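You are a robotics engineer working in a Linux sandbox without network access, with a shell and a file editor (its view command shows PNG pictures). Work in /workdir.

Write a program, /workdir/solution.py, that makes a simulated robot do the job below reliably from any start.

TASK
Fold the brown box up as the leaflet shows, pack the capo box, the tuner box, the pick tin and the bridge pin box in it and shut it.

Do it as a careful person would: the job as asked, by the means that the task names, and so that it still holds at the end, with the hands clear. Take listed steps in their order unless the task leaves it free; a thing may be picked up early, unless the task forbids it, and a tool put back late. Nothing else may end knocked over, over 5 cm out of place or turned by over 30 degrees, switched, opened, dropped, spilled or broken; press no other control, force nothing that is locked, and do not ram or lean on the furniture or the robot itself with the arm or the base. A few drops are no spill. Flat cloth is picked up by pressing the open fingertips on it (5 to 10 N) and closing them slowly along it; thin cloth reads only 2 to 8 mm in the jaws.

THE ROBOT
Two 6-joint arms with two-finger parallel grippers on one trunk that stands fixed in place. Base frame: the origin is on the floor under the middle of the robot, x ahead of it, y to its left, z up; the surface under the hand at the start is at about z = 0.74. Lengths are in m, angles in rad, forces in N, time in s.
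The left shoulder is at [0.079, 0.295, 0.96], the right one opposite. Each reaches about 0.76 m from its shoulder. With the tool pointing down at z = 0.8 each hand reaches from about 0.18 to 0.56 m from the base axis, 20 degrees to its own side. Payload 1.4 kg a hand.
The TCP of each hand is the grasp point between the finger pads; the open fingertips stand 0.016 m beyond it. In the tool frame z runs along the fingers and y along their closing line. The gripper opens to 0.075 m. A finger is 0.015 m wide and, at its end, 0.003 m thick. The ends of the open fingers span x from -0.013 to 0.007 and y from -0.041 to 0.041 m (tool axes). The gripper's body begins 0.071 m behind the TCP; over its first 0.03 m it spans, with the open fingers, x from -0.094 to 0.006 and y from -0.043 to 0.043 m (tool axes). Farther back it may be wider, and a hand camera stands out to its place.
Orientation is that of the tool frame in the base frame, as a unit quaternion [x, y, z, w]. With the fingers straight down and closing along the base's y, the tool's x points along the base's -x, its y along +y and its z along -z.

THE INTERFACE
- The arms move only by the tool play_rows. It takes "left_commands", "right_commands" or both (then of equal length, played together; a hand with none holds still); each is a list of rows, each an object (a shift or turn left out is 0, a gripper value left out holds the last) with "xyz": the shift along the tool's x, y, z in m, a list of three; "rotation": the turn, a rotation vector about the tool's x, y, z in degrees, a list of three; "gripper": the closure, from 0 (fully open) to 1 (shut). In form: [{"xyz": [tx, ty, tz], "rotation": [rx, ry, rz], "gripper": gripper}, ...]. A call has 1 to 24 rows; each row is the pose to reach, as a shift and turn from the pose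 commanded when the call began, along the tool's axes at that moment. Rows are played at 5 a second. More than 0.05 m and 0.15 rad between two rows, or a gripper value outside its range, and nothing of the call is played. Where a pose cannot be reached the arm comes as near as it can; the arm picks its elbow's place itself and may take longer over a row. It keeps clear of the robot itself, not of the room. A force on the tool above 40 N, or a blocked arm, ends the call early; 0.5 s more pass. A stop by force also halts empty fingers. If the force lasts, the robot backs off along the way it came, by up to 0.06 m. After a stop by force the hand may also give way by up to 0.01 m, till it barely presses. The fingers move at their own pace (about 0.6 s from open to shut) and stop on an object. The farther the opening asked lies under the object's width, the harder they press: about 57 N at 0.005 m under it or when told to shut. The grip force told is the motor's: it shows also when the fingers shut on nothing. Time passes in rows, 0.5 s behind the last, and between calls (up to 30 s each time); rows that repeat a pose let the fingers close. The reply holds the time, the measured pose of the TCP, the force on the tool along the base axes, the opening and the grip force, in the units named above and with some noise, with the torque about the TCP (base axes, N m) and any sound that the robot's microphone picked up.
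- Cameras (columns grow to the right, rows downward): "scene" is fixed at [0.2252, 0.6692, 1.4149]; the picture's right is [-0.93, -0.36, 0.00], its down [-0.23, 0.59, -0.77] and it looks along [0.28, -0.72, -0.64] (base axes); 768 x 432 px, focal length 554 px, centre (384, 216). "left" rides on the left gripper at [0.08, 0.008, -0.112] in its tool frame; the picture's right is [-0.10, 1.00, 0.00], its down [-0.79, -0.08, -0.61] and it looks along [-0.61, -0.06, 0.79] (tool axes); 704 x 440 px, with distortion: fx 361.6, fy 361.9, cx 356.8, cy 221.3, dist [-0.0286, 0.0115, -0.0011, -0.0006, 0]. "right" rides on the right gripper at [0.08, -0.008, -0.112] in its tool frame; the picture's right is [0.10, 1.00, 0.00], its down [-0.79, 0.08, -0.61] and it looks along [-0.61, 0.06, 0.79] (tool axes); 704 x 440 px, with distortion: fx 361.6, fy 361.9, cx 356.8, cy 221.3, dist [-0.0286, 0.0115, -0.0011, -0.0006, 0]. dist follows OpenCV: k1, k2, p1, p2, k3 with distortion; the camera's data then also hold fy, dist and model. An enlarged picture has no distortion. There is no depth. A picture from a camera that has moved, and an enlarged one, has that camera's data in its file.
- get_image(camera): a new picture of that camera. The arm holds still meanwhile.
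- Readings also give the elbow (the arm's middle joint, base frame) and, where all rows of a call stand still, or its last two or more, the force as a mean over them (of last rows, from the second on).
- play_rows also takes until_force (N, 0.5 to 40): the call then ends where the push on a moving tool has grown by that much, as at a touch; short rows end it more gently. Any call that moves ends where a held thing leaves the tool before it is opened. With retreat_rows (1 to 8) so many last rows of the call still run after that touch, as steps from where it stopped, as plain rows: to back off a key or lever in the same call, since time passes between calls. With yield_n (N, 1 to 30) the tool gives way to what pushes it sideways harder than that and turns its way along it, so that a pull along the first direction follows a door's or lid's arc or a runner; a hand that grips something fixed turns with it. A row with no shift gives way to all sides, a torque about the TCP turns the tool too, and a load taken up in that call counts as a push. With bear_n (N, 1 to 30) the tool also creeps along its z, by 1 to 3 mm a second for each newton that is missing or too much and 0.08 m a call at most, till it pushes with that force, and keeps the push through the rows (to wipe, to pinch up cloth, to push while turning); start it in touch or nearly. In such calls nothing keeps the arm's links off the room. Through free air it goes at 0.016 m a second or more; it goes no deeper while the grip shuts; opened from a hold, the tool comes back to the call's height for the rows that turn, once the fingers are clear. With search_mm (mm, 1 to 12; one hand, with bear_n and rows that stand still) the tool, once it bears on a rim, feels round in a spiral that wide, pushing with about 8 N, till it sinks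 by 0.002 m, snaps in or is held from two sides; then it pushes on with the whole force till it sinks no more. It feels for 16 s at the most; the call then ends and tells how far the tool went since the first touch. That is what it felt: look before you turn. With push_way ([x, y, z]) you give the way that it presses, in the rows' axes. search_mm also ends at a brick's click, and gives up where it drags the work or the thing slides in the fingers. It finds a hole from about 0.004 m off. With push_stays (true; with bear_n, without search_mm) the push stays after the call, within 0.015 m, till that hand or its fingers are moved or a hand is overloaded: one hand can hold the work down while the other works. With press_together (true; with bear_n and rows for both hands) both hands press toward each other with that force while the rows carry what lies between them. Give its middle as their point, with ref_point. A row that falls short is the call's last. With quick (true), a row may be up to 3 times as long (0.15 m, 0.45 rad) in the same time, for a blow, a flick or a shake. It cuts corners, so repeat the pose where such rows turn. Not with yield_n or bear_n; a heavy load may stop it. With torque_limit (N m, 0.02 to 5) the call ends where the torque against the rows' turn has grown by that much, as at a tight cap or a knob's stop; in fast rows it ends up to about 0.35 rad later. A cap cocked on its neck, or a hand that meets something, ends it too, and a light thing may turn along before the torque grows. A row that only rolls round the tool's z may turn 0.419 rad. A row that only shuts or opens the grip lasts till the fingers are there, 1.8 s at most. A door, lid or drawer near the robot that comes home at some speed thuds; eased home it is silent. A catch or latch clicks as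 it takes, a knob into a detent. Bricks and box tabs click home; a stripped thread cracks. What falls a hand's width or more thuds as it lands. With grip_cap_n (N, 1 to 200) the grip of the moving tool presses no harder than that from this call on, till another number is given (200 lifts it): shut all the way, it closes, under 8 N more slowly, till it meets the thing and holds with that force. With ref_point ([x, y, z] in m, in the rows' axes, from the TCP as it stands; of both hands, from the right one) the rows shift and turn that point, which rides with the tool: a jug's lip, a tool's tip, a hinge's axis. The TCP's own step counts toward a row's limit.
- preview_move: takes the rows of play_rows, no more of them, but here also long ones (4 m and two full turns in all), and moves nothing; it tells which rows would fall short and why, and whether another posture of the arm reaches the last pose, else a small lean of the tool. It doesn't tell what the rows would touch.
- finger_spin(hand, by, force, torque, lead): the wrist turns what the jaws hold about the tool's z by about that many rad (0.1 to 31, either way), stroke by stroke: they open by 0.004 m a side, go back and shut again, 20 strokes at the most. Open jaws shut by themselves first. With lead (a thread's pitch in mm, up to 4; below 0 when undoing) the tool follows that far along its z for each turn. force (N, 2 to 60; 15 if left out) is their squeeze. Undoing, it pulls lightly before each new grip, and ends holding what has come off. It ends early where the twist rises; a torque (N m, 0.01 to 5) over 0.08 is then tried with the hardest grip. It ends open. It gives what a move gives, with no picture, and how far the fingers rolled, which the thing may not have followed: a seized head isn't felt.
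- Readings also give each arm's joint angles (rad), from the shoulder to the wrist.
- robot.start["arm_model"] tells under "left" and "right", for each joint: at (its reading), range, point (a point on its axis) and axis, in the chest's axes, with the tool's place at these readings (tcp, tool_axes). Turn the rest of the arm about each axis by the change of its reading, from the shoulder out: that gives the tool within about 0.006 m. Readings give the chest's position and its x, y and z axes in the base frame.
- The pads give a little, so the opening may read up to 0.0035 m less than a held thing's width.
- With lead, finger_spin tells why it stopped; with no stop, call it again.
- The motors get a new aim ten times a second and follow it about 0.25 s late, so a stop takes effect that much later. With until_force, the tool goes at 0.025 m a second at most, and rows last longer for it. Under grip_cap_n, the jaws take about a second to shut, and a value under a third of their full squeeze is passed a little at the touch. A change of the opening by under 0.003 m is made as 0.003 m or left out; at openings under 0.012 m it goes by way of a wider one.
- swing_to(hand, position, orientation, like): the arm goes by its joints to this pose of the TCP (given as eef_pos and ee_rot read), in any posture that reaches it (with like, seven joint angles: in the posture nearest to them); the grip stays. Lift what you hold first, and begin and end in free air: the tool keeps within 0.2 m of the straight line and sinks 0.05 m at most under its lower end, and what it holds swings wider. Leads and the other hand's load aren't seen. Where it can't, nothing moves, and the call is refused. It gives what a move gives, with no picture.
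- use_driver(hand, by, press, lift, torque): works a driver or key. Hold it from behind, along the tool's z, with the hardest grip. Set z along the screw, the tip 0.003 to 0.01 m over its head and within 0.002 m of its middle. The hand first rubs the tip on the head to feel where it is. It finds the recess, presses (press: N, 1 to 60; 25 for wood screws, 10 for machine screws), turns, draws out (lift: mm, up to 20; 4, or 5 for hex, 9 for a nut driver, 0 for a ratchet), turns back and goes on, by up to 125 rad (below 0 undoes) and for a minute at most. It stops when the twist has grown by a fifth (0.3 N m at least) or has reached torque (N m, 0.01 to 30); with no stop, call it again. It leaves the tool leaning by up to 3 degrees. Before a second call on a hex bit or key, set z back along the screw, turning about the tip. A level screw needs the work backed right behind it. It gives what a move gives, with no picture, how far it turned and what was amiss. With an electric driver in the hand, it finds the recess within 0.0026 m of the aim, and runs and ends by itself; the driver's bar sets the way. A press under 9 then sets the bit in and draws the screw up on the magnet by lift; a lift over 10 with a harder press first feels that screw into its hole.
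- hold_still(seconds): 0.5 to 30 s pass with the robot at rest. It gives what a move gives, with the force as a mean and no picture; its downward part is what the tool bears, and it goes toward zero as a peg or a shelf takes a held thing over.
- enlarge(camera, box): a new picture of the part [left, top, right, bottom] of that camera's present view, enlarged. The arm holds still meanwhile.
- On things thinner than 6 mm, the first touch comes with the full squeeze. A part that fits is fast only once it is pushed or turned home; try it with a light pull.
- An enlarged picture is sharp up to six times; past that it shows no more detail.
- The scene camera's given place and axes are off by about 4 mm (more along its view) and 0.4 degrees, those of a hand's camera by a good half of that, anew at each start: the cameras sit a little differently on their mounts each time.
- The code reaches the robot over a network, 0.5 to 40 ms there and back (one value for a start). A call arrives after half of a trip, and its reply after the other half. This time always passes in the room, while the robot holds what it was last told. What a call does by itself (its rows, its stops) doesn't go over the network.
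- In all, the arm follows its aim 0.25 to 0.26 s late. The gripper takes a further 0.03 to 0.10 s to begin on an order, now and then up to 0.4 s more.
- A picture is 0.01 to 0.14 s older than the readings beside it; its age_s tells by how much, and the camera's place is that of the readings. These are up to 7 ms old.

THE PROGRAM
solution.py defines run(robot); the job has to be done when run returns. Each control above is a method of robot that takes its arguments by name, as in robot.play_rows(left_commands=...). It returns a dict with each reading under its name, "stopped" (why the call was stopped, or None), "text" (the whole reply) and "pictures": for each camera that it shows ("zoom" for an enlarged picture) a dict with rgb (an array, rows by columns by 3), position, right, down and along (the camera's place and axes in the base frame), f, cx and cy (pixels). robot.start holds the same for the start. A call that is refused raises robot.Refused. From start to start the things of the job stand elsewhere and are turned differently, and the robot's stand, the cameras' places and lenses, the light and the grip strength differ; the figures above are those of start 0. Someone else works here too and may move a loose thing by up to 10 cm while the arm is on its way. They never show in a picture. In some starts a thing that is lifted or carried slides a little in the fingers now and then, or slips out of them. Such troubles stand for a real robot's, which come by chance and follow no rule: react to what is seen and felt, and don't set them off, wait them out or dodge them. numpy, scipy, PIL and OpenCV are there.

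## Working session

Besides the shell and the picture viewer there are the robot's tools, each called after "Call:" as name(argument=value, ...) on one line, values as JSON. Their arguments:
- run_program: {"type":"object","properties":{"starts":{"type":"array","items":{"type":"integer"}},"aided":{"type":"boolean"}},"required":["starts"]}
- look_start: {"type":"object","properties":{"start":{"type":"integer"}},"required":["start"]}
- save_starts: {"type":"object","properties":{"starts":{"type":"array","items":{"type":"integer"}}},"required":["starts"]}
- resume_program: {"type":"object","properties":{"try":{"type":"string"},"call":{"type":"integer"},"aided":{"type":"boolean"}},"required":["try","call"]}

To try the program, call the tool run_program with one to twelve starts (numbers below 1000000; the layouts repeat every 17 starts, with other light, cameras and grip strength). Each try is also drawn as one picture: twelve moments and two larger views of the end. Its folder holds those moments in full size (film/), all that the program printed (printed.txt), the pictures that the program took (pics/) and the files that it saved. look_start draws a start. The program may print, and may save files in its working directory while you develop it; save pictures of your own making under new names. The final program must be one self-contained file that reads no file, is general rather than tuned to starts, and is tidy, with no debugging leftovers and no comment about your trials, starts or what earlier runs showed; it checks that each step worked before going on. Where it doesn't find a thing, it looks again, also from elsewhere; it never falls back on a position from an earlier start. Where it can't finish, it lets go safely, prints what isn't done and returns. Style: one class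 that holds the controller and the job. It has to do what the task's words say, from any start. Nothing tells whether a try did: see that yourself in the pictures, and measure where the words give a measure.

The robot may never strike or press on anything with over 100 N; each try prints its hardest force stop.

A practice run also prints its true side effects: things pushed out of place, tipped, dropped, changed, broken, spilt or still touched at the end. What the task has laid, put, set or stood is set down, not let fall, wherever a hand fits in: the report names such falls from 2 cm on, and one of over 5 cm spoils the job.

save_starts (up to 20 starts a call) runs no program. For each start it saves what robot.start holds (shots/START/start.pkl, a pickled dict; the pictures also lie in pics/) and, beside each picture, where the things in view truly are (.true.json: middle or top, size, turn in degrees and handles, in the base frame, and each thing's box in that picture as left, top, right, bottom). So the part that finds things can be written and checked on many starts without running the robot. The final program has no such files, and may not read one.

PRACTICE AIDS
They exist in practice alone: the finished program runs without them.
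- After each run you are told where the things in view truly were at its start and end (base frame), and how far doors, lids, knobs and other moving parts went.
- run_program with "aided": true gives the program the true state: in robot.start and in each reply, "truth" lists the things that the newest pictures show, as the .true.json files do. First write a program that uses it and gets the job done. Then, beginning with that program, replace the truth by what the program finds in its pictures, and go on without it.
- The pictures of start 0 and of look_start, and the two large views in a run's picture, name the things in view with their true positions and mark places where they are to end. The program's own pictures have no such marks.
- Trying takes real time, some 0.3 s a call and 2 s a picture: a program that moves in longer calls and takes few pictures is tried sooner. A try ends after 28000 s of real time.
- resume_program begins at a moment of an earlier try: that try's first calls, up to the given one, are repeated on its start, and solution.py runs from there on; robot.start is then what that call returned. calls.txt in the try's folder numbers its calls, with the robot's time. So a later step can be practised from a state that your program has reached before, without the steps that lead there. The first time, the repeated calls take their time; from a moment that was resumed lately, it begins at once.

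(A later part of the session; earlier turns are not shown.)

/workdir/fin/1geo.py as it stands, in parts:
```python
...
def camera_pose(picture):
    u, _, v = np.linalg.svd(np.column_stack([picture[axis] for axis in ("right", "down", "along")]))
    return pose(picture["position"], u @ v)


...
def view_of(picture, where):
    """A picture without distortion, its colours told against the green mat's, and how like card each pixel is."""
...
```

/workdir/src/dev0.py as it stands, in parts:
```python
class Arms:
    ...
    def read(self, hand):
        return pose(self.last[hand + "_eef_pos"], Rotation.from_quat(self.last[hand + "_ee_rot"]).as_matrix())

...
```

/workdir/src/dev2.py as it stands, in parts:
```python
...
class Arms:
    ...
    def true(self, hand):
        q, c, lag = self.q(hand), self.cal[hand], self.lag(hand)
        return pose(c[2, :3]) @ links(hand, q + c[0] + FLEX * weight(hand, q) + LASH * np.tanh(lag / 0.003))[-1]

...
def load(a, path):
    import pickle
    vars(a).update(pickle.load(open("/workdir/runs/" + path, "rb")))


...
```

```bash
cd /workdir; for r in 051 052; do echo "## $r"; sed -n '/^def run/,$p' runs/${r}_start0/solution.py;  cat runs/${r}_start0/printed.txt | cut -c1-200; done; cat runs/063_start0/printed.txt | cut -c1-160
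```

```text
## 051
def run(robot):
    np.set_printoptions(suppress=True, linewidth=150)
    a = Arms(robot)
    load(a, "050_start0/state_a.pkl"); a.sync(); s = -1; me = "right"; other = "left"
    R = lean(20, 3, 0)
    top = lambda z, F=0: dict(pose=a.P(1, at((-62, 50, z), R)), gap=0, push=(0, 0, -F))
    a.move(right=[jaws(a, s, (-0.050, 0.02), 0, 0.026, (0, 0))], left=[top(60)], rest=1); a.state("ready"); a.tell(me)
    a.move(right=[jaws(a, s, (-0.059, 0.018), -5, 0.0135, (0, 0))], rest=2); a.state("loose"); heard(a, me); a.tell(me)
    a.move(left=[top(50, 5)], rest=1); a.state("touch")
    for F in (14, 22, 28, 33):
        a.move(left=[top(48, F)], rest=1); a.state("press %d" % F); heard(a, me); a.tell(other)
    for g in (0.01, 0.007):
        a.move(right=[dict(gap=g)], rest=2); a.state("pinch"); heard(a, me)
    a.move(right=[dict(gap=0.04, push=(0, 0, 0))], rest=2); a.state("open")
    a.move(left=[top(48, 0), top(90)], rest=1); a.state("off")
    save(a, "a")
ready t=194 box [0.414, 0.044, 0.742] -83.0 tilt 0 bw=13 fw=88 iw=98 l=-1 lbe=83 ls=88 rbe=88 rfe=90 rs=92 wt=53
 r tip [-59.1 -41.   23. ] err [3.9 1.  3. ] lag [-0.1  1.1 -0.8  1.1 -1.1 -0.1] F [-2.0, -2.6, 0.9]
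loose t=196 box [0.418, 0.045, 0.742] -83.0 tilt 0 bw=13 fw=90 iw=118 lbe=83 ls=88 rbe=88 rfe=90 rs=92 wt=57
    gap 0.0122 2.2
 r tip [-61.2 -40.3  22.4] err [4.6 1.7 3.8] lag [-0.2  1.2 -0.6  1.  -1.1 -0.2] F [-2.2, -0.6, 1.2]
touch t=197 box [0.418, 0.045, 0.741] -83.0 tilt 0 bw=13 fw=90 iw=118 l=-1 lbe=83 ls=88 rbe=88 rfe=90 rs=92 wt=57
press 14 t=199 box [0.418, 0.045, 0.741] -83.0 tilt 0 bw=13 fw=90 iw=108 l=-1 lbe=83 ls=88 rbe=88 rfe=90 rs=92 wt=68
    gap 0.0122 1.4
 l tip [-64.3  56.9  47.5] err [-2.3  6.9 -0.5] lag [ 0.2  4.   2.5  0.2  4.8 -1.1] F [-1.7, -0.3, 15.9]
press 22 t=201 box [0.418, 0.045, 0.741] -83.0 tilt 0 bw=13 fw=90 iw=106 l=-1 lbe=83 ls=88 rbe=88 rfe=90 rs=92 wt=70
    gap 0.0122 1.8
 l tip [-65.9  55.8  46.8] err [-3.9  5.8 -1.2] lag [ 0.   5.2  3.3  1.9  7.9 -1.8] F [-0.6, 0.4, 21.9]
press 28 t=202 box [0.418, 0.045, 0.741] -83.0 tilt 0 bw=13 fw=90 iw=106 l=-1 lbe=83 ls=88 rbe=88 rfe=90 rs=92 wt=71
    gap 0.0122 1.6
 l tip [-67.8  58.8  44. ] err [-5.8  8.8 -4. ] lag [ 0.1  6.3  3.9  2.8 10.2 -2.3] F [-0.7, -0.1, 26.1]
press 33 t=203 box [0.418, 0.045, 0.741] -83.0 tilt 0 bw=13 fw=90 iw=106 l=-1 lbe=83 ls=88 rbe=88 rfe=90 rs=92 wt=71
    gap 0.0122 1.7
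 l tip [-69.4  60.3  40.7] err [-7.4 10.3 -7.3] lag [ 0.1  6.8  4.6  3.5 12.1 -2.7] F [0.7, -0.6, 28.3]
  stopped: stopped in row 3 (right hand): the held thing left the tool; the comma
pinch t=205 box [0.418, 0.045, 0.741] -83.0 tilt 0 bw=13 fw=90 iw=110 l=-1 lbe=83 ls=88 rbe=88 rfe=90 rs=92 wt=70
    gap 0.0099 8.5
pinch t=206 box [0.418, 0.045, 0.741] -83.0 tilt 0 bw=13 fw=90 iw=111 l=-1 lbe=83 ls=88 rbe=88 rfe=90 rs=92 wt=69
    gap 0.0094 30.7
open t=208 box [0.418, 0.045, 0.741] -83.0 tilt 0 bw=13 fw=88 iw=91 l=-1 lbe=83 ls=87 rbe=88 rfe=90 rs=92 wt=63
off t=213 box [0.418, 0.045, 0.741] -83.0 tilt 0 bw=13 fw=88 iw=87 l=-1 lbe=83 ls=88 rbe=88 rfe=90 rs=92 wt=68
saved a at t=213.1
## 052
def run(robot):
    np.set_printoptions(suppress=True, linewidth=150)
    a = Arms(robot)
    load(a, "051_start0/state_a.pkl"); a.sync(); s = -1; me = "right"; other = "left"
    R = lean(20, 3, 0)
    top = lambda z, F=0: dict(pose=a.P(1, at((-61, 48, z), R)), gap=0, push=(0, 0, -F))
    a.move(right=[jaws(a, s, (-0.050, 0.016), -5, 0.026, (0, 0))], left=[top(60)], rest=1); a.state("ready"); a.tell(me)
    a.last = robot.play_rows(right_commands=[{"gripper": 0.82}], grip_cap_n=10); a.gap[me] = 0.0135
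    a.move(right=[jaws(a, s, (-0.063, 0.014), -5, 0.0, (0, 0))], rest=2); a.state("loose"); heard(a, me); a.tell(me)
    a.move(left=[top(50, 5)], rest=1); a.state("touch")
    for F in (14, 22, 30):
        a.move(left=[top(48, F)], rest=1); a.state("press %d" % F); heard(a, me); a.tell(other)
    a.move(right=[dict(gap=0.04, push=(0, 0, 0))], rest=2); a.state("open")
    a.move(left=[top(48, 0), top(90)], rest=1); a.state("off")
    save(a, "a")
ready t=214 box [0.413, 0.044, 0.741] -84.0 tilt 0 bw=13 fw=88 iw=93 lbe=83 lfe=89 ls=88 rbe=88 rfe=90 rs=92 wt=64
 r tip [-66.  -41.2  21. ] err [-3.1  0.8  3.8] lag [-0.3  1.4 -1.  -0.  -0.1  0.4] F [-2.0, -2.4, 1.7]
loose t=217 box [0.42, 0.045, 0.742] -84.0 tilt 1 bw=14 fw=90 iw=112 lbe=83 lfe=90 ls=88 rbe=88 rfe=90 rs=92 wt=68
    gap 0.0096 13.1
 r tip [-64.6 -40.5  21.4] err [-1.6  1.5  7.4] lag [-0.1  1.4 -0.2 -1.7 -0.  -0. ] F [-2.3, -1.3, 3.7]
touch t=219 box [0.421, 0.045, 0.741] -84.0 tilt 0 bw=14 fw=90 iw=112 lbe=83 lfe=90 ls=88 rbe=88 rfe=90 rs=92 wt=68
press 14 t=220 box [0.421, 0.045, 0.741] -84.0 tilt 0 bw=14 fw=90 iw=110 lbe=83 lfe=90 ls=88 rbe=88 rfe=90 rs=92 wt=70
    gap 0.0099 14.6
 l tip [-67.6  52.2  46.7] err [-6.6  4.2 -1.3] lag [-0.2  3.6  2.1 -0.1  4.8 -1.1] F [-0.4, 0.8, 19.1]
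  >> heard: click, click
press 22 t=222 box [0.421, 0.045, 0.741] -84.0 tilt 0 bw=14 fw=90 iw=101 lbe=83 lfe=90 ls=89 rbe=88 rfe=90 rs=92 wt=79
    gap 0.0101 12.0
 l tip [-66.7  56.5  43.5] err [-5.7  8.5 -4.5] lag [ 0.1  4.9  2.8  1.9  7.9 -1.7] F [-0.3, -0.4, 22.8]
press 30 t=223 box [0.421, 0.045, 0.741] -84.0 tilt 0 bw=14 fw=90 iw=101 lbe=83 lfe=90 ls=89 rbe=88 rfe=90 rs=92 wt=80
    gap 0.0101 12.2
 l tip [-70.   57.8  39.1] err [-9.   9.8 -8.9] lag [ 0.   6.1  3.9  3.  11.  -2.4] F [-0.5, -0.2, 28.4]
open t=225 box [0.421, 0.045, 0.741] -84.0 tilt 0 bw=14 fw=90 iw=97 lbe=83 lfe=90 ls=89 rbe=88 rfe=90 rs=92 wt=84
off t=229 box [0.421, 0.045, 0.741] -84.0 tilt 0 bw=14 fw=89 iw=97 lbe=83 lfe=90 ls=89 rbe=88 rfe=90 rs=92 wt=82
saved a at t=229.1
front held t=334 box [0.395, 0.029, 0.741] -89.0 tilt 0 fw=90 iw=103 l=42 lbe=85 lf=-1 lfe=90 llw=90 rbe=88 rs=92 wt=78
tuck held t=338 box [0.395, 0.029, 0.741] -89.0 tilt 0 fw=90 iw=103 l=42 lfe=90 llw=90 ls=89 rbe=88 rs=92 wt=77
    gap 0.0021 56.5
turned t=341 box [0.411, 0.026, 0.744] -91.0 tilt 2 fw=90 iw=104 l=49 lbe=84 lf=98 lfe=90 llw=90 rbe=88 rs=92 wt=77
 l tip [145.6  38.8 148.8] err [-4.  -9.2  5.9] lag [-0.7  0.5 -1.4 -7.4  1.7 -2.5] F [-4.0, -0.6, 1.2]
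let go t=344 box [0.411, 0.026, 0.743] -91.0 tilt 1 fw=90 iw=104 l=42 lf=50 lfe=90 llw=90 ls=89 rbe=88 rs=92 wt=76
free t=349 box [0.407, 0.026, 0.741] -91.0 tilt 0 fw=90 iw=104 lbe=85 lf=50 lfe=90 llw=90 rbe=88 rlw=94 rs=92 wt=75
stop t=354 box [0.407, 0.026, 0.741] -90.0 tilt 0 fw=90 iw=104 lbe=85 lf=50 lfe=90 llw=90 ls=89 rbe=88 rs=92 wt=75
  !! out of reach left -0.008
behind t=356 box [0.407, 0.025, 0.741] -91.0 tilt 0 bw=44 fw=90 iw=104 l=42 lbe=85 lf=50 lfe=90 llw=90 rlw=94 wt=75
leaning t=358 box [0.406, 0.026, 0.741] -90.0 tilt 0 bw=65 fw=90 iw=104 l=46 lbe=87 lf=50 lfe=90 llw=90 rbe=89 wt=75
 l tip [82.2 10.6 70.3] err [6.9 2.4 0.3] lag [ 0.5 -1.4  1.4 -0.3  0.4  1.1] F [5.7, 0.1, -1.0]
 r tip [-73.5  -2.5  35.4] err [ 0.2 -2.5 -0.9] lag [-0.2  0.9  0.5  0.2  0.8  0.3] F [-0.6, 0.1, 1.5]
b 75 l 48 t=360 box [0.406, 0.019, 0.741] -93.0 tilt 0 bw=77 fw=90 iw=104 l=43 lbe=88 lfe=90 llw=90 rbe=89 rlw=94 wt=75
 l tip [ 72.1 -17.7  62.6] err [-0.9  1.7 -1.1] lag [ 0.5  1.2  0.7  1.4 -0.2 -0.2] F [1.4, 0.4, 1.9]
 r tip [-74.2  -2.   35.4] err [-0.5 -2.  -0.9] lag [-0.2 -0.5 -0.4 -1.9  1.  -0.8] F [-0.4, 0.1, -0.2]
b 90 l 44 t=361 box [0.406, 0.02, 0.743] -93.0 tilt 1 bw=91 fw=90 iw=104 l=47 lbe=90 lf=50 lfe=90 llw=90 rbe=90 wt=75
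 l tip [ 52.5 -15.3  57. ] err [-2.6  2.5 -7.8] lag [ 1.2 -1.   1.5  4.6 -1.7  0.6] F [7.7, 0.1, -1.3]
 r tip [-73.9  -1.6  35.1] err [-0.2 -1.6 -1.2] lag [-0.9 -0.5 -0.8 -3.4  3.1 -1.3] F [-3.3, 0.2, -0.4]
b 90 l 62 t=362 box [0.406, 0.02, 0.742] -93.0 tilt 1 bw=91 fw=90 iw=104 l=64 lbe=90 lf=50 lfe=90 llw=90 rbe=90 wt=75
 l tip [ 44.1 -12.5  53.3] err [-3.1  2.1 -6.6] lag [ 1.2 -0.9  1.8  4.3 -1.7  0.7] F [7.2, -0.2, -0.7]
 r tip [-73.9  -1.6  35.1] err [-0.2 -1.6 -1.2] lag [-1.  -0.7 -0.8 -3.2  3.2 -1.2] F [-4.3, -0.8, -0.6]
hooked t=367 box [0.405, 0.021, 0.741] -92.0 tilt 0 bw=90 fw=90 iw=104 l=64 lbe=90 lf=50 llw=90 ls=89 rbe=90 wt=74
 l tip [ 46.3 -11.5  53.3] err [-1.   3.  -6.5] lag [ 0.2 -0.8  0.1  0.1  0.7  0.2] F [-0.6, -0.2, -1.3]
saved a at t=366.6
l 62 k 70 t=368 box [0.403, 0.019, 0.742] -92.0 tilt 0 bw=87 fw=90 iw=104 l=70 lbe=89 lf=55 lfe=90 llw=90 rbe=89 wt=74
 r tip [-66.7  -0.9  92.1] err [-3.3 -0.9  0.5] lag [-0.6  1.1  0.9 -1.9 -0.  -0.6] F [-2.5, 0.2, 1.3]
l 62 k 90 t=369 box [0.403, 0.018, 0.742] -90.0 tilt 0 bw=84 fw=90 iw=104 l=73 lbe=89 lf=79 lfe=90 llw=90 rbe=89 wt=74
 r tip [-61.   -3.3  84.6] err [-3.1 -3.3 -0.9] lag [-1.2  1.  -0.5 -3.   1.  -1.1] F [-4.5, -2.1, 2.8]
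l 62 k 108 t=370 box [0.404, 0.017, 0.741] -89.0 tilt 0 bw=84 fw=90 iw=104 l=72 lbe=89 lf=108 lfe=90 llw=90 rbe=89 wt=74
 r tip [-51.1  -5.4  82.1] err [ 0.1 -5.4  0.3] lag [-1.5  0.7 -1.2 -4.8  2.4 -1.7] F [-7.3, -2.7, 3.2]
l 71 k 104 t=371 box [0.401, 0.017, 0.741] -88.0 tilt 0 bw=85 fw=90 iw=104 l=75 lbe=89 lf=121 lfe=90 llw=90 rbe=89 wt=74
 r tip [-50.9  -2.7  66.9] err [ 6.1 -2.7  4. ] lag [-0.7  0.3  0.3 -4.5  3.  -0.4] F [-3.8, -1.0, 1.3]
l 79 k 98 t=372 box [0.397, 0.015, 0.741] -87.0 tilt 0 bw=86 fw=90 iw=104 l=80 lbe=89 lf=126 lfe=90 llw=90 rbe=89 wt=74
 r tip [-52.5  -3.5  49.7] err [ 8.1 -3.5  4. ] lag [-0.2  0.3  0.2 -3.9  2.8 -0.3] F [-2.8, -1.2, 0.6]
let go t=374 box [0.398, 0.016, 0.741] -88.0 tilt 0 bw=86 fw=90 iw=104 l=80 lbe=89 lf=91 lfe=90 llw=90 rbe=89 wt=74
pressed t=376 box [0.394, 0.01, 0.741] -86.0 tilt 0 bw=90 fw=90 iw=104 l=93 lbe=93 lf=87 lfe=90 llw=89 rbe=90 wt=75
 r tip [-48.6 -10.3  44.1] err [ -5.6 -10.3  -6.5] lag [ 0.1  2.   1.5  0.5 -1.2  0.8] F [0.1, -0.7, 6.9]
pressed t=378 box [0.394, 0.01, 0.741] -86.0 tilt 0 bw=90 fw=90 iw=104 l=93 lbe=93 lf=87 lfe=90 llw=89 rbe=90 wt=75
 r tip [-50.1  -9.5  43.9] err [-7.1 -9.5 -6.7] lag [-0.1  2.9  2.2  4.1 -2.4  0.8] F [-0.4, -0.1, 7.2]
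off t=381 box [0.394, 0.01, 0.741] -86.0 tilt 0 bw=87 fw=90 iw=104 l=95 lbe=89 lf=85 lfe=90 llw=89 ls=90 wt=74
later t=386 box [0.394, 0.01, 0.741] -86.0 tilt 0 bw=87 fw=90 iw=104 l=95 lbe=89 lf=85 lfe=90 llw=89 ls=90 wt=74
```

```bash
cd /workdir; sed -n '/^def raising/,/^def run/p' runs/045_start0/solution.py; for r in 046 047 048 049 050; do echo "## $r"; sed -n '/^def run/,$p' runs/${r}_start0/solution.py | tail -n +4 | cut -c1-330;  grep -v " tip " runs/${r}_start0/printed.txt | cut -c1-130 | sed 's/box \[.*tilt//' | tail -22; done
```

```text
def raising(a, s, f, F, clear=0):
    tilt = 35
    n = np.array([np.cos(np.radians(tilt)), np.sin(np.radians(tilt))])
    p = profile(f, 2, 57, 36, 0)
    way = np.radians(min(tilt, 90 - f))
    tip = p[0] + n * (((p[:3] - p[0]) @ n - (0.0025, 0.0035, 0.004)).min() - clear / 1000)
    tip += max(0, 0.008 - tip[1]) * np.array([-n[1] / n[0], 1])
    return jaws(a, s, tip, tilt, 0, (F * np.cos(way), -F * np.sin(way)))


def rolling(a, s, f, t, i, tilt, loose, push, c=30, clear=0):
    p = profile(f, t, i, 0, c)
    n = np.array([np.cos(np.radians(tilt)), np.sin(np.radians(tilt))])
    wall = np.array([np.sin(np.radians(f)), np.cos(np.radians(f))])
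    d = np.radians(f + t + i)
    tip = p[3] - (clear / 1000 + 0.0025 * max(0, np.sin(d - np.radians(tilt)))) * np.array([np.sin(d), np.cos(d)])
    return jaws(a, s, tip, tilt, max(0, (tip - p[0]) @ wall / (n @ wall) + loose / 1000), push)


def heard(a, me):
    print("    gap", a.last[me + "_finger_gap"], a.last[me + "_gripper_force"], [l for l in a.last["text"].split("\n") if "click" in l or "sound" in l])


def roll_over(a, s):
    me, other = HAND[s], HAND[-s]
    hold = lambda side, *push: holding(a, -s, side, push=push)
    up = raising(a, s, 27, 0, 8)
    a.move(**{me: [{**up, "pose": pose((0, 0, 0.055)) @ back_off(up["pose"], 0.035)}, back_off(up["pose"], 0.03), up]}, turn=0.14, step=0.025); a.state("ready")
    a.move(**{me: [raising(a, s, f, F) for f, F in ((29, 2), (40, 3), (55, 4), (70, 5), (88, 6))], other: [hold(90, -F, -1, -12) for F in (1, 1, 2, 2, 3)]}, rest=1); a.state("raised"); a.tell(me); a.tell(other)
    a.move(**{me: [raising(a, s, f, F) for f, F in ((75, 1), (50, 0), (40, 0))] + [rolling(a, s, 45, 1, 57, 25, 12, (0, 0), clear=12)], other: hold(90, 0, -1, -12)}, step=0.02); a.state("back")
    save(a, "b")
    for f, t, i, tilt, loose, push in ((52, 1, 60, 25, 12, (1, 0)), (70, 2, 72, 25, 12, (2, 1)), (84, 4, 88, 22, 10, (1.5, 3)), (87, 8, 108, 20, 6, (0.5, 5)), (89, 25, 112, 18, 0, (1, 7)), (90, 45, 112, 12, -1, (3, 6, 0.05)), (90, 70, 108, 4, -2, (3, 3, 0.08))):
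        a.move(**{me: [rolling(a, s, f, t, i, tilt, loose, push)]}, rest=1); a.state("roll %d %d" % (f, t + i)); heard(a, me)
    a.tell(me); a.zoom((-60, 0, 30), 200)

def run(robot):
## 046
    load(a, "045_start0/state_b.pkl"); a.sync(); s = -1; me = "right"
    for f, t, i, tilt, loose, push in ((52, 1, 60, 25, 12, (1, 0)), (70, 2, 72, 25, 12, (2, 1)), (86, 4, 88, 22, 6, (1.5, 3)), (89, 8, 108, 20, 1, (1, 4)), (90, 12, 125, 18, 0, (2, 4)), (90, 25, 135, 12, -1, (3, 4, 0.05)), (90, 60, 118, 4, -2, (3, 3, 0.08))):
        a.move(**{me: [rolling(a, s, f, t, i, tilt, loose, push)]}, rest=1); a.state("roll %d %d" % (f, t + i)); heard(a, me)
    a.move(right=dict(gap=0), rest=2); a.state("squeezed"); heard(a, me); a.tell(me)
    a.zoom((-60, 0, 30), 170)
    save(a, "a")
    a.move(right=[dict(push=(0, 0, -10))], rest=1); a.state("pull 10")
    a.move(right=[dict(push=(0, 0, -20))], rest=1); a.state("pull 20")
    a.move(right=[dict(push=(0, 0, -28))], rest=1); a.state("pull 28"); a.tell(me)
    a.move(right=[dict(push=(0, 0, 0)), dict(gap=0.03)], rest=2); a.state("open")
    a.zoom((-60, 0, 30), 170)
roll 52 61 t=163  0 bw=14 fw=51 iw=61 lbe=83 lfe=86 ls=88 rfe=88 rs=92 wt=1
    gap 0.0385 0.1 []
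roll 70 74 t=164  0 bw=14 fw=70 iw=70 lbe=83 lfe=88 ls=88 rfe=89 rs=92 wt=3
    gap 0.0413 0.1 []
roll 86 92 t=165  0 bw=14 fw=83 iw=88 lbe=83 lfe=89 ls=88 rbe=88 rfe=89 rs=92 wt=6
    gap 0.0385 0.1 []
roll 89 116 t=166  0 bw=14 fw=90 iw=106 lbe=83 lfe=90 ls=88 rbe=88 rfe=90 rs=92 wt=8
    gap 0.0325 0.7 []
roll 90 137 t=168  0 bw=14 fw=89 iw=130 lbe=83 lfe=90 ls=88 rbe=88 rfe=90 rs=92 wt=9
    gap 0.0239 2.0 []
  stopped: stopped in row 3 (right hand): the held thing left the tool; the comma
roll 90 160 t=170  0 bw=14 fw=90 iw=133 lbe=83 lfe=90 ls=89 rbe=88 rfe=90 rs=92 wt=26
    gap 0.0148 13.3 []
roll 90 178 t=172  0 bw=14 fw=91 iw=128 lbe=83 lfe=90 ls=90 rbe=88 rfe=90 rs=92 wt=43
    gap 0.0104 30.8 []
squeezed t=173  0 bw=14 fw=91 iw=127 lbe=83 lfe=90 ls=90 rbe=88 rfe=90 rs=92 wt=48
    gap 0.0094 56.7 []
saved a at t=173.1
pull 10 t=175  0 bw=14 fw=91 iw=125 lbe=83 lfe=90 ls=90 rbe=88 rfe=90 rs=92 wt=50
pull 20 t=176  0 bw=14 fw=91 iw=125 lbe=83 lfe=90 ls=89 rbe=88 rfe=90 rs=92 wt=51
pull 28 t=178  0 bw=14 fw=91 iw=124 lbe=83 lfe=90 ls=89 rbe=88 rfe=90 rs=92 wt=52
open t=183  0 bw=14 fw=85 iw=104 lbe=83 lfe=89 ls=89 rbe=88 rfe=90 rs=92 wt=37
## 047
    load(a, "045_start0/state_a.pkl"); a.sync()
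    crease_ends(a, 1)
    roll_over(a, -1); save(a, "d")
roll 90 7 t=152  0 bw=16 fw=85 iw=2 lbe=83 lfe=89 ls=90 rfe=90 rs=92 wt=3
    gap 0.0203 0.3
roll 90 23 t=153  0 bw=16 fw=91 iw=4 lbe=83 lfe=90 ls=90 rfe=90 rs=92 wt=5
    gap 0.0281 0.9
roll 90 41 t=154  0 bw=16 fw=84 iw=2 lbe=83 lfe=89 ls=90 rbe=88 rfe=89 rs=92 wt=3
    gap 0.0411 0.2
roll 90 71 t=155  0 bw=16 fw=65 iw=1 lbe=83 lfe=88 ls=90 rbe=88 rfe=89 rs=92 wt=1
    gap 0.053 1.3
roll 90 103 t=156  0 bw=16 fw=57 iw=1 lbe=83 lfe=88 ls=90 rbe=88 rfe=89 rs=92 wt=2
    gap 0.0499 0.4
roll 90 123 t=157  0 bw=16 fw=57 iw=2 lbe=83 lfe=88 ls=90 rfe=89 rs=92 wt=2
    gap 0.039 0.1
roll 90 145 t=159  0 bw=16 fw=55 iw=8 lbe=83 lfe=87 ls=90 rbe=88 rfe=89 rs=92 wt=8
    gap 0.0338 56.7
roll 90 164 t=160  0 bw=16 fw=65 iw=5 lbe=83 lfe=88 ls=90 rbe=88 rfe=89 rs=92 wt=6
    gap 0.0338 57.1
roll 90 180 t=161  0 bw=16 fw=73 iw=4 lbe=83 lfe=88 ls=90 rbe=88 rfe=89 rs=92 wt=5
    gap 0.0338 56.3
squeezed t=162  0 bw=16 fw=73 iw=4 lbe=83 lfe=88 ls=90 rbe=88 rfe=89 rs=92 wt=4
    gap 0.0338 57.1
open t=165  16 bw=16 fw=60 iw=3 lbe=83 lfe=88 ls=91 rbe=88 rfe=89 rs=92 wt=3
saved d at t=164.6
## 048
    load(a, "046_start0/state_a.pkl"); a.sync(); s = -1; me = "right"; other = "left"
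    a.move(right=[dict(push=(0, 0, -5))], left=[dict(push=(0, 0, 0)), dict(gap=0.03)], rest=1); a.state("released")
    R = lean(20, 5, 30)
    top = lambda z, F=0: dict(pose=a.P(1, at((-63, 40, z), R)), gap=0, push=(0, 0, -F))
    a.move(left=[back_off(a.goal["left"], 0.05), top(75), top(56)], step=0.02, turn=0.14); a.state("over"); a.tell(other)
    a.move(left=[top(52, 4)], rest=1); a.state("touch"); a.tell(other)
    a.move(right=[dict(gap=0.0115, push=(0, 0, -2))], left=[top(50, 8)], rest=2); a.state("loose"); heard(a, me); a.tell(other)
    for F in (14, 20, 27):
        a.move(left=[top(48, F)], rest=2); a.state("press %d" % F); heard(a, me); a.tell(other)
    a.move(right=[dict(gap=0.008)], rest=2); a.state("pinch"); heard(a, me)
    a.move(right=[dict(gap=0.03, push=(0, 0, 0))], rest=2); a.state("open")
    a.move(left=[top(48, 0), top(90)], right=[{}, pose((0, 0, 0.06)) @ a.goal[me]], rest=1); a.state("off")
    save(a, "a")
    a.zoom((-60, 0, 30), 170)
released t=176  4 bw=14 fw=91 iw=123 lbe=83 ls=90 rbe=88 rs=92 wt=56
  !! arms close 1 at row 9 of 9
  SHORT ['left hand out of reach, approached as far as the arm can: row 9 (row 9: the arm would meet the other arm; short by 0.016
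## 049
    load(a, "046_start0/state_a.pkl"); a.sync(); s = -1; me = "right"; other = "left"
    a.move(right=[dict(push=(0, 0, -5))], left=[dict(push=(0, 0, 0)), dict(gap=0.03)], rest=1); a.state("released")
    R = lean(22, 3, 0)
    top = lambda z, F=0: dict(pose=a.P(1, at((-63, 50, z), R)), gap=0, push=(0, 0, -F))
    a.move(left=[back_off(a.goal["left"], 0.05), top(75), top(56)], step=0.02, turn=0.14); a.state("over"); a.tell(other)
    a.move(left=[top(52, 4)], rest=1); a.state("touch"); a.tell(other)
    a.move(right=[dict(gap=0.0115, push=(0, 0, -2))], left=[top(50, 8)], rest=2); a.state("loose"); heard(a, me); a.tell(other)
    for F in (14, 20, 27):
        a.move(left=[top(48, F)], rest=2); a.state("press %d" % F); heard(a, me); a.tell(other)
    a.move(right=[dict(gap=0.008)], rest=2); a.state("pinch"); heard(a, me)
    a.move(right=[dict(gap=0.03, push=(0, 0, 0))], rest=2); a.state("open")
    a.move(left=[top(48, 0), top(90)], right=[{}, pose((0, 0, 0.06)) @ a.goal[me]], rest=1); a.state("off")
    save(a, "a")
    a.zoom((-60, 0, 30), 170)
released t=176  4 bw=14 fw=91 iw=123 lbe=83 ls=90 rbe=88 rfe=90 rs=92 wt=56
over t=178  4 bw=14 fw=91 iw=123 lbe=83 ls=90 rbe=88 rfe=90 rs=92 wt=56
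touch t=179  4 bw=14 fw=91 iw=123 lbe=83 ls=90 rbe=88 rfe=90 rs=92 wt=56
loose t=181  1 bw=12 fw=91 iw=124 l=-2 lbe=83 ls=89 rbe=88 rfe=90 rs=92 wt=49
    gap 0.0107 12.1
press 14 t=183  0 bw=12 fw=91 iw=124 lbe=83 ls=89 rbe=88 rfe=90 rs=92 wt=49
    gap 0.0112 10.0
press 20 t=185  0 bw=13 fw=91 iw=124 lbe=83 ls=89 rbe=88 rfe=90 rs=92 wt=50
    gap 0.0109 9.0
press 27 t=188  0 bw=12 fw=91 iw=122 lbe=83 ls=88 rbe=88 rfe=90 rs=92 wt=54
    gap 0.0101 11.9
pinch t=189  3 bw=12 fw=91 iw=122 lbe=83 ls=88 rbe=88 rfe=90 rs=92 wt=57
    gap 0.0086 24.4
open t=190  0 bw=12 fw=88 iw=110 lbe=83 ls=87 rbe=88 rfe=90 rs=92 wt=42
off t=194  19 bw=17 fw=86 iw=102 lbe=83 ls=87 rbe=88 rfe=90 rs=92 wt=39
saved a at t=194.5
## 050
    load(a, "046_start0/state_a.pkl"); a.sync(); s = -1; me = "right"; other = "left"
    a.cmd["left"] = links("left", a.q("left"))[-1]
    a.move(right=[dict(push=(0, 0, -5))], left=[dict(push=(0, 0, 0)), dict(gap=0.03)], rest=1); a.state("released")
    R = lean(22, 3, 0)
    top = lambda z, F=0: dict(pose=a.P(1, at((-63, 50, z), R)), gap=0, push=(0, 0, -F))
    a.move(left=[back_off(a.goal["left"], 0.05), top(80)], step=0.02, turn=0.14); a.tell(other)
    a.swing(other, top(80)["pose"])
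    a.move(left=[top(56)], step=0.02, turn=0.14); a.state("over"); a.tell(other)
    a.move(left=[top(52, 4)], rest=1); a.state("touch"); a.tell(other)
    a.move(right=[dict(gap=0.0115, push=(0, 0, -2))], left=[top(50, 8)], rest=2); a.state("loose"); heard(a, me); a.tell(other)
    for F in (14, 20, 27):
        a.move(left=[top(48, F)], rest=2); a.state("press %d" % F); heard(a, me); a.tell(other)
    a.move(right=[dict(gap=0.008)], rest=2); a.state("pinch"); heard(a, me)
    a.move(right=[dict(gap=0.03, push=(0, 0, 0))], rest=2); a.state("open")
    a.move(left=[top(48, 0), top(90)], rest=1); a.state("off")
    save(a, "a")
    a.zoom((-60, 0, 30), 170)
released t=176  4 bw=13 fw=91 iw=123 lbe=83 ls=90 rbe=88 rfe=90 rs=92 wt=56
over t=180  4 bw=13 fw=91 iw=123 lbe=83 ls=90 rbe=88 rfe=90 rs=92 wt=56
touch t=181  4 bw=13 fw=91 iw=123 lbe=83 ls=90 rbe=88 rfe=90 rs=92 wt=56
loose t=182  0 bw=13 fw=90 iw=120 lbe=83 ls=89 rbe=88 rfe=90 rs=92 wt=53
    gap 0.0117 1.9
press 14 t=184  0 bw=13 fw=90 iw=118 lbe=83 ls=89 rbe=88 rfe=90 rs=92 wt=55
    gap 0.0117 1.9
press 20 t=185  0 bw=13 fw=90 iw=108 lbe=83 ls=88 rbe=88 rfe=90 rs=92 wt=67
    gap 0.0117 2.1
press 27 t=187  0 bw=13 fw=90 iw=104 lbe=83 ls=88 rbe=88 rfe=90 rs=92 wt=71
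    gap 0.0117 1.2
pinch t=188  0 bw=13 fw=89 iw=104 lbe=83 ls=88 rbe=88 rfe=90 rs=92 wt=71
    gap 0.0107 31.1
open t=189  0 bw=13 fw=89 iw=104 lbe=83 ls=88 rbe=88 rfe=90 rs=92 wt=71
off t=193  0 bw=13 fw=88 iw=98 lbe=83 ls=88 rbe=88 rfe=90 rs=92 wt=60
saved a at t=193.2
```

```bash
cd /workdir; df -h . | tail -1; ls runs/063_start0/pics | head -5; ls runs/063_start0/pics | wc -l; tail -5 runs/063_start0/calls.txt; python3 - <<'E'
import pickle,numpy as np,json,glob
s=pickle.load(open('shots/0/start.pkl','rb'))
print({k:(v if k not in('pictures','arm_model','text','truth') else '..') for k,v in s.items()})
print({k:v for k,v in s['pictures']['left'].items() if k!='rgb'})
names=set()
for f in glob.glob('shots/*/pics/*.true.json'):
    for t in json.load(open(f))['things']: names.add(t['name'])
print(names)
E
cat tmp/items.py | head -30
```

```text
/dev/vda        252G  1.9G   80G   3% /
245_zoom.json
245_zoom.png
2
191 376.5 s play_rows
192 377.8 s play_rows
193 380.6 s play_rows
194 386.1 s hold_still
195 386.1 s enlarge
{'stopped': None, 'text': '..', 'time': 0.0, 'left_eef_pos': [0.3306, 0.2179, 0.9501], 'left_ee_rot': [0.002, 1.0, 0.004, 0.003], 'left_force': [-0.1, 0.0, 0.3], 'left_torque': [-0.02, -0.03, -0.01], 'left_finger_gap': 0.0749, 'left_gripper_force': 0.0, 'left_joint angles': [0.262, 0.206, 0.0, 1.716, 1.216, 1.581, 0.257], 'left_elbow': [0.1309, 0.2811, 1.2179], 'right_eef_pos': [0.2811, -0.4376, 1.0085], 'right_ee_rot': [0.004, 1.0, -0.003, -0.002], 'right_force': [-0.5, 1.0, -0.7], 'right_torque': [0.01, -0.02, 0.0], 'right_finger_gap': 0.0749, 'right_gripper_force': 0.0, 'right_joint angles': [-0.476, 0.106, 0.0, 1.6, 1.436, 1.576, -0.468], 'right_elbow': [0.1029, -0.3221, 1.2229], 'chest position': [-0.0, -0.0001, 0.96], 'chest axes': [[1.0, 0.0004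, 0.0], [-0.0004, 1.0, 0.0], [0.0, 0.0, 1.0]], 'pictures': '..', 'arm_model': '..'}
{'position': array([0.2509, 0.2254, 1.0614]), 'right': array([0.102 , 0.9948, 0.0094]), 'down': array([ 0.7824, -0.086 ,  0.6168]), 'along': array([ 0.6144, -0.0555, -0.787 ]), 'f': 361.6, 'cx': 356.8, 'cy': 221.3, 'fy': 361.9, 'dist': array([-0.0286,  0.0115, -0.0011, -0.0006,  0.    ]), 'model': 'radial', 'age_s': 0.037}
{'brown box inner wall', 'pick tin', 'brown box right front ear', 'care case', 'brown box front wall', 'string cleaner bottle', 'wax pot', 'brown box right side', 'bridge pin box', 'brown box inside', 'tuner box', 'power plug', 'brown box back wall', 'orange duster', 'brown box left front ear', 'capo box', 'patch plug', 'brown box wall top', 'brown box', 'brown box left lid wing', 'fret brush', 'brown box left back ear', 'patch lead', 'brown box right back ear', 'brown box left side', 'power lead', 'brown box right lid wing'}
import json,glob,numpy as np
for k in range(17):
    T={}
    for f in glob.glob(f'/workdir/shots/{k}/pics/*.true.json'):
        d=json.load(open(f))
        for t in (d if isinstance(d,list) else d.get('things',d)): T[t['name']]=t
    b=T['brown box']; c=np.array(b['centre'][:2]); y=np.radians(b['yaw']+90); R=np.array([[np.cos(y),np.sin(y)],[-np.sin(y),np.cos(y)]])
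    s=f"{k} {c.round(3)} {b['yaw']+90:.0f} "
    for n in T:
        if any(w in n for w in('capo','tuner','pick tin','bridge')):
            s+=f"{n[:4]} {(R@(np.array(T[n]['centre'][:2])-c)*1000).round().astype(int)} "
    print(s)
print([n for n in T])
```

```bash
cd /workdir; python3 - <<'E'
import cv2,json,glob,numpy as np
rows=[]
for name in ('capo box','tuner box','pick tin','bridge pin box'):
    row=[]
    for k in range(17):
        for cam in ('left','right','scene'):
            T=json.load(open(f'shots/{k}/pics/000_{cam}.true.json'))['things']
            t=[t for t in T if t['name']==name and 'box' in t]
            if not t: continue
            l,u,r,b=t[0]['box']
            if r-l<45: continue
            im=cv2.imread(f'shots/{k}/pics/000_{cam}.png'); cx,cy=(l+r)//2,(u+b)//2; h=int(max(r-l,b-u)*0.7)
            c=cv2.getRectSubPix(im,(2*h,2*h),(cx,cy)); c=cv2.resize(c,(128,128),interpolation=cv2.INTER_CUBIC); cv2.putText(c,f'{k}{cam[0]}',(2,12),0,.4,(255,255,255)); row.append(c)
    row=(row+[np.zeros((128,128,3),np.uint8)]*10)[:10]; rows.append(np.hstack(row))
cv2.imwrite('tmp/m.png',np.vstack(rows))
E
```

```text
(no output)
```

View /workdir/tmp/m.png

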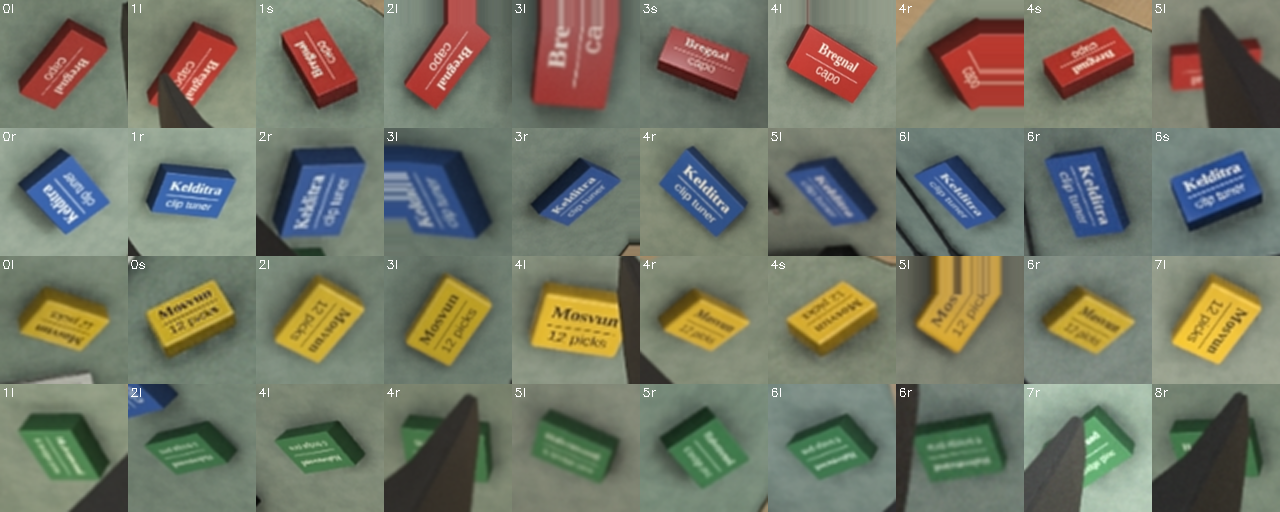

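```bash
cd /workdir; cat > tmp/hue.py <<'E'
import pickle,json,glob,sys
exec(open('fin/1geo.py').read())
import numpy as np
np.set_printoptions(precision=2,suppress=True)
S={'capo box':(72,36,18),'tuner box':(62,40,18),'pick tin':(55,40,16),'bridge pin box':(50,36,16)}
for name in S:
    A=[];L=[]
    for k in range(17):
        st=pickle.load(open(f'shots/{k}/start.pkl','rb'))
        for cam in ('left','right','scene'):
            t=[t for t in json.load(open(f'shots/{k}/pics/000_{cam}.true.json'))['things'] if t['name']==name and 'box' in t]
            if not t: continue
            p=st['pictures'][cam]; v=view_of(p,camera_pose(p)); l,u,r,b=t[0]['box']
            if min(l,u)<3 or r>v['light'].shape[1]-3 or b>v['light'].shape[0]-3: continue
            h=v['hue'][u:b,l:r].reshape(-1,2); li=v['light'][u:b,l:r].ravel()
            d={'c':(1,0),'t':(-.5,.86),'p':(.25,-.97),'b':(-.9,-.4)}[name[0]]
            x=h@d; m=x>0.6*np.percentile(x,90)
            A.append(np.r_[np.median(h[m],0),np.percentile(np.degrees(np.arctan2(h[m,1],h[m,0]))%360,[5,95]),np.percentile(x,90),np.median(li)])
    A=np.array(A); print(name,len(A)); print(np.percentile(A,[0,5,50,95,100],axis=0))
E
python3 tmp/hue.py
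```

```text
capo box 26
[[  0.4   -0.03   0.06  12.09   0.46  52.71]
 [  0.66  -0.03   0.12 102.77   0.77  81.45]
 [  1.01   0.     0.26 359.75   1.09 101.35]
 [  1.12   0.08   1.93 359.9    1.23 139.51]
 [  1.13   0.1    9.88 359.94   1.24 147.36]]
tuner box 35
[[ -0.36   0.45  99.78 117.54   0.55  54.08]
 [ -0.34   0.5  102.28 118.37   0.62  79.84]
 [ -0.28   0.56 107.46 120.91   0.66 102.53]
 [ -0.21   0.6  112.3  124.61   0.76 124.73]
 [ -0.15   0.61 113.36 125.55   0.77 134.72]]
pick tin 38
[[  0.19  -1.15 278.62 287.24   0.67  58.29]
 [  0.24  -1.09 282.75 287.68   0.8   98.48]
 [  0.27  -0.93 283.53 289.65   1.08 124.43]
 [  0.28  -0.72 285.74 294.99   1.24 154.52]
 [  0.29  -0.54 289.38 299.24   1.25 182.5 ]]
bridge pin box 34
[[ -0.47  -0.34 209.81 214.67   0.25  41.7 ]
 [ -0.45  -0.33 209.98 216.44   0.33  46.08]
 [ -0.39  -0.28 212.92 219.11   0.51  89.27]
 [ -0.26  -0.18 214.93 225.63   0.59 118.39]
 [ -0.21  -0.14 215.46 227.25   0.64 131.25]]
```

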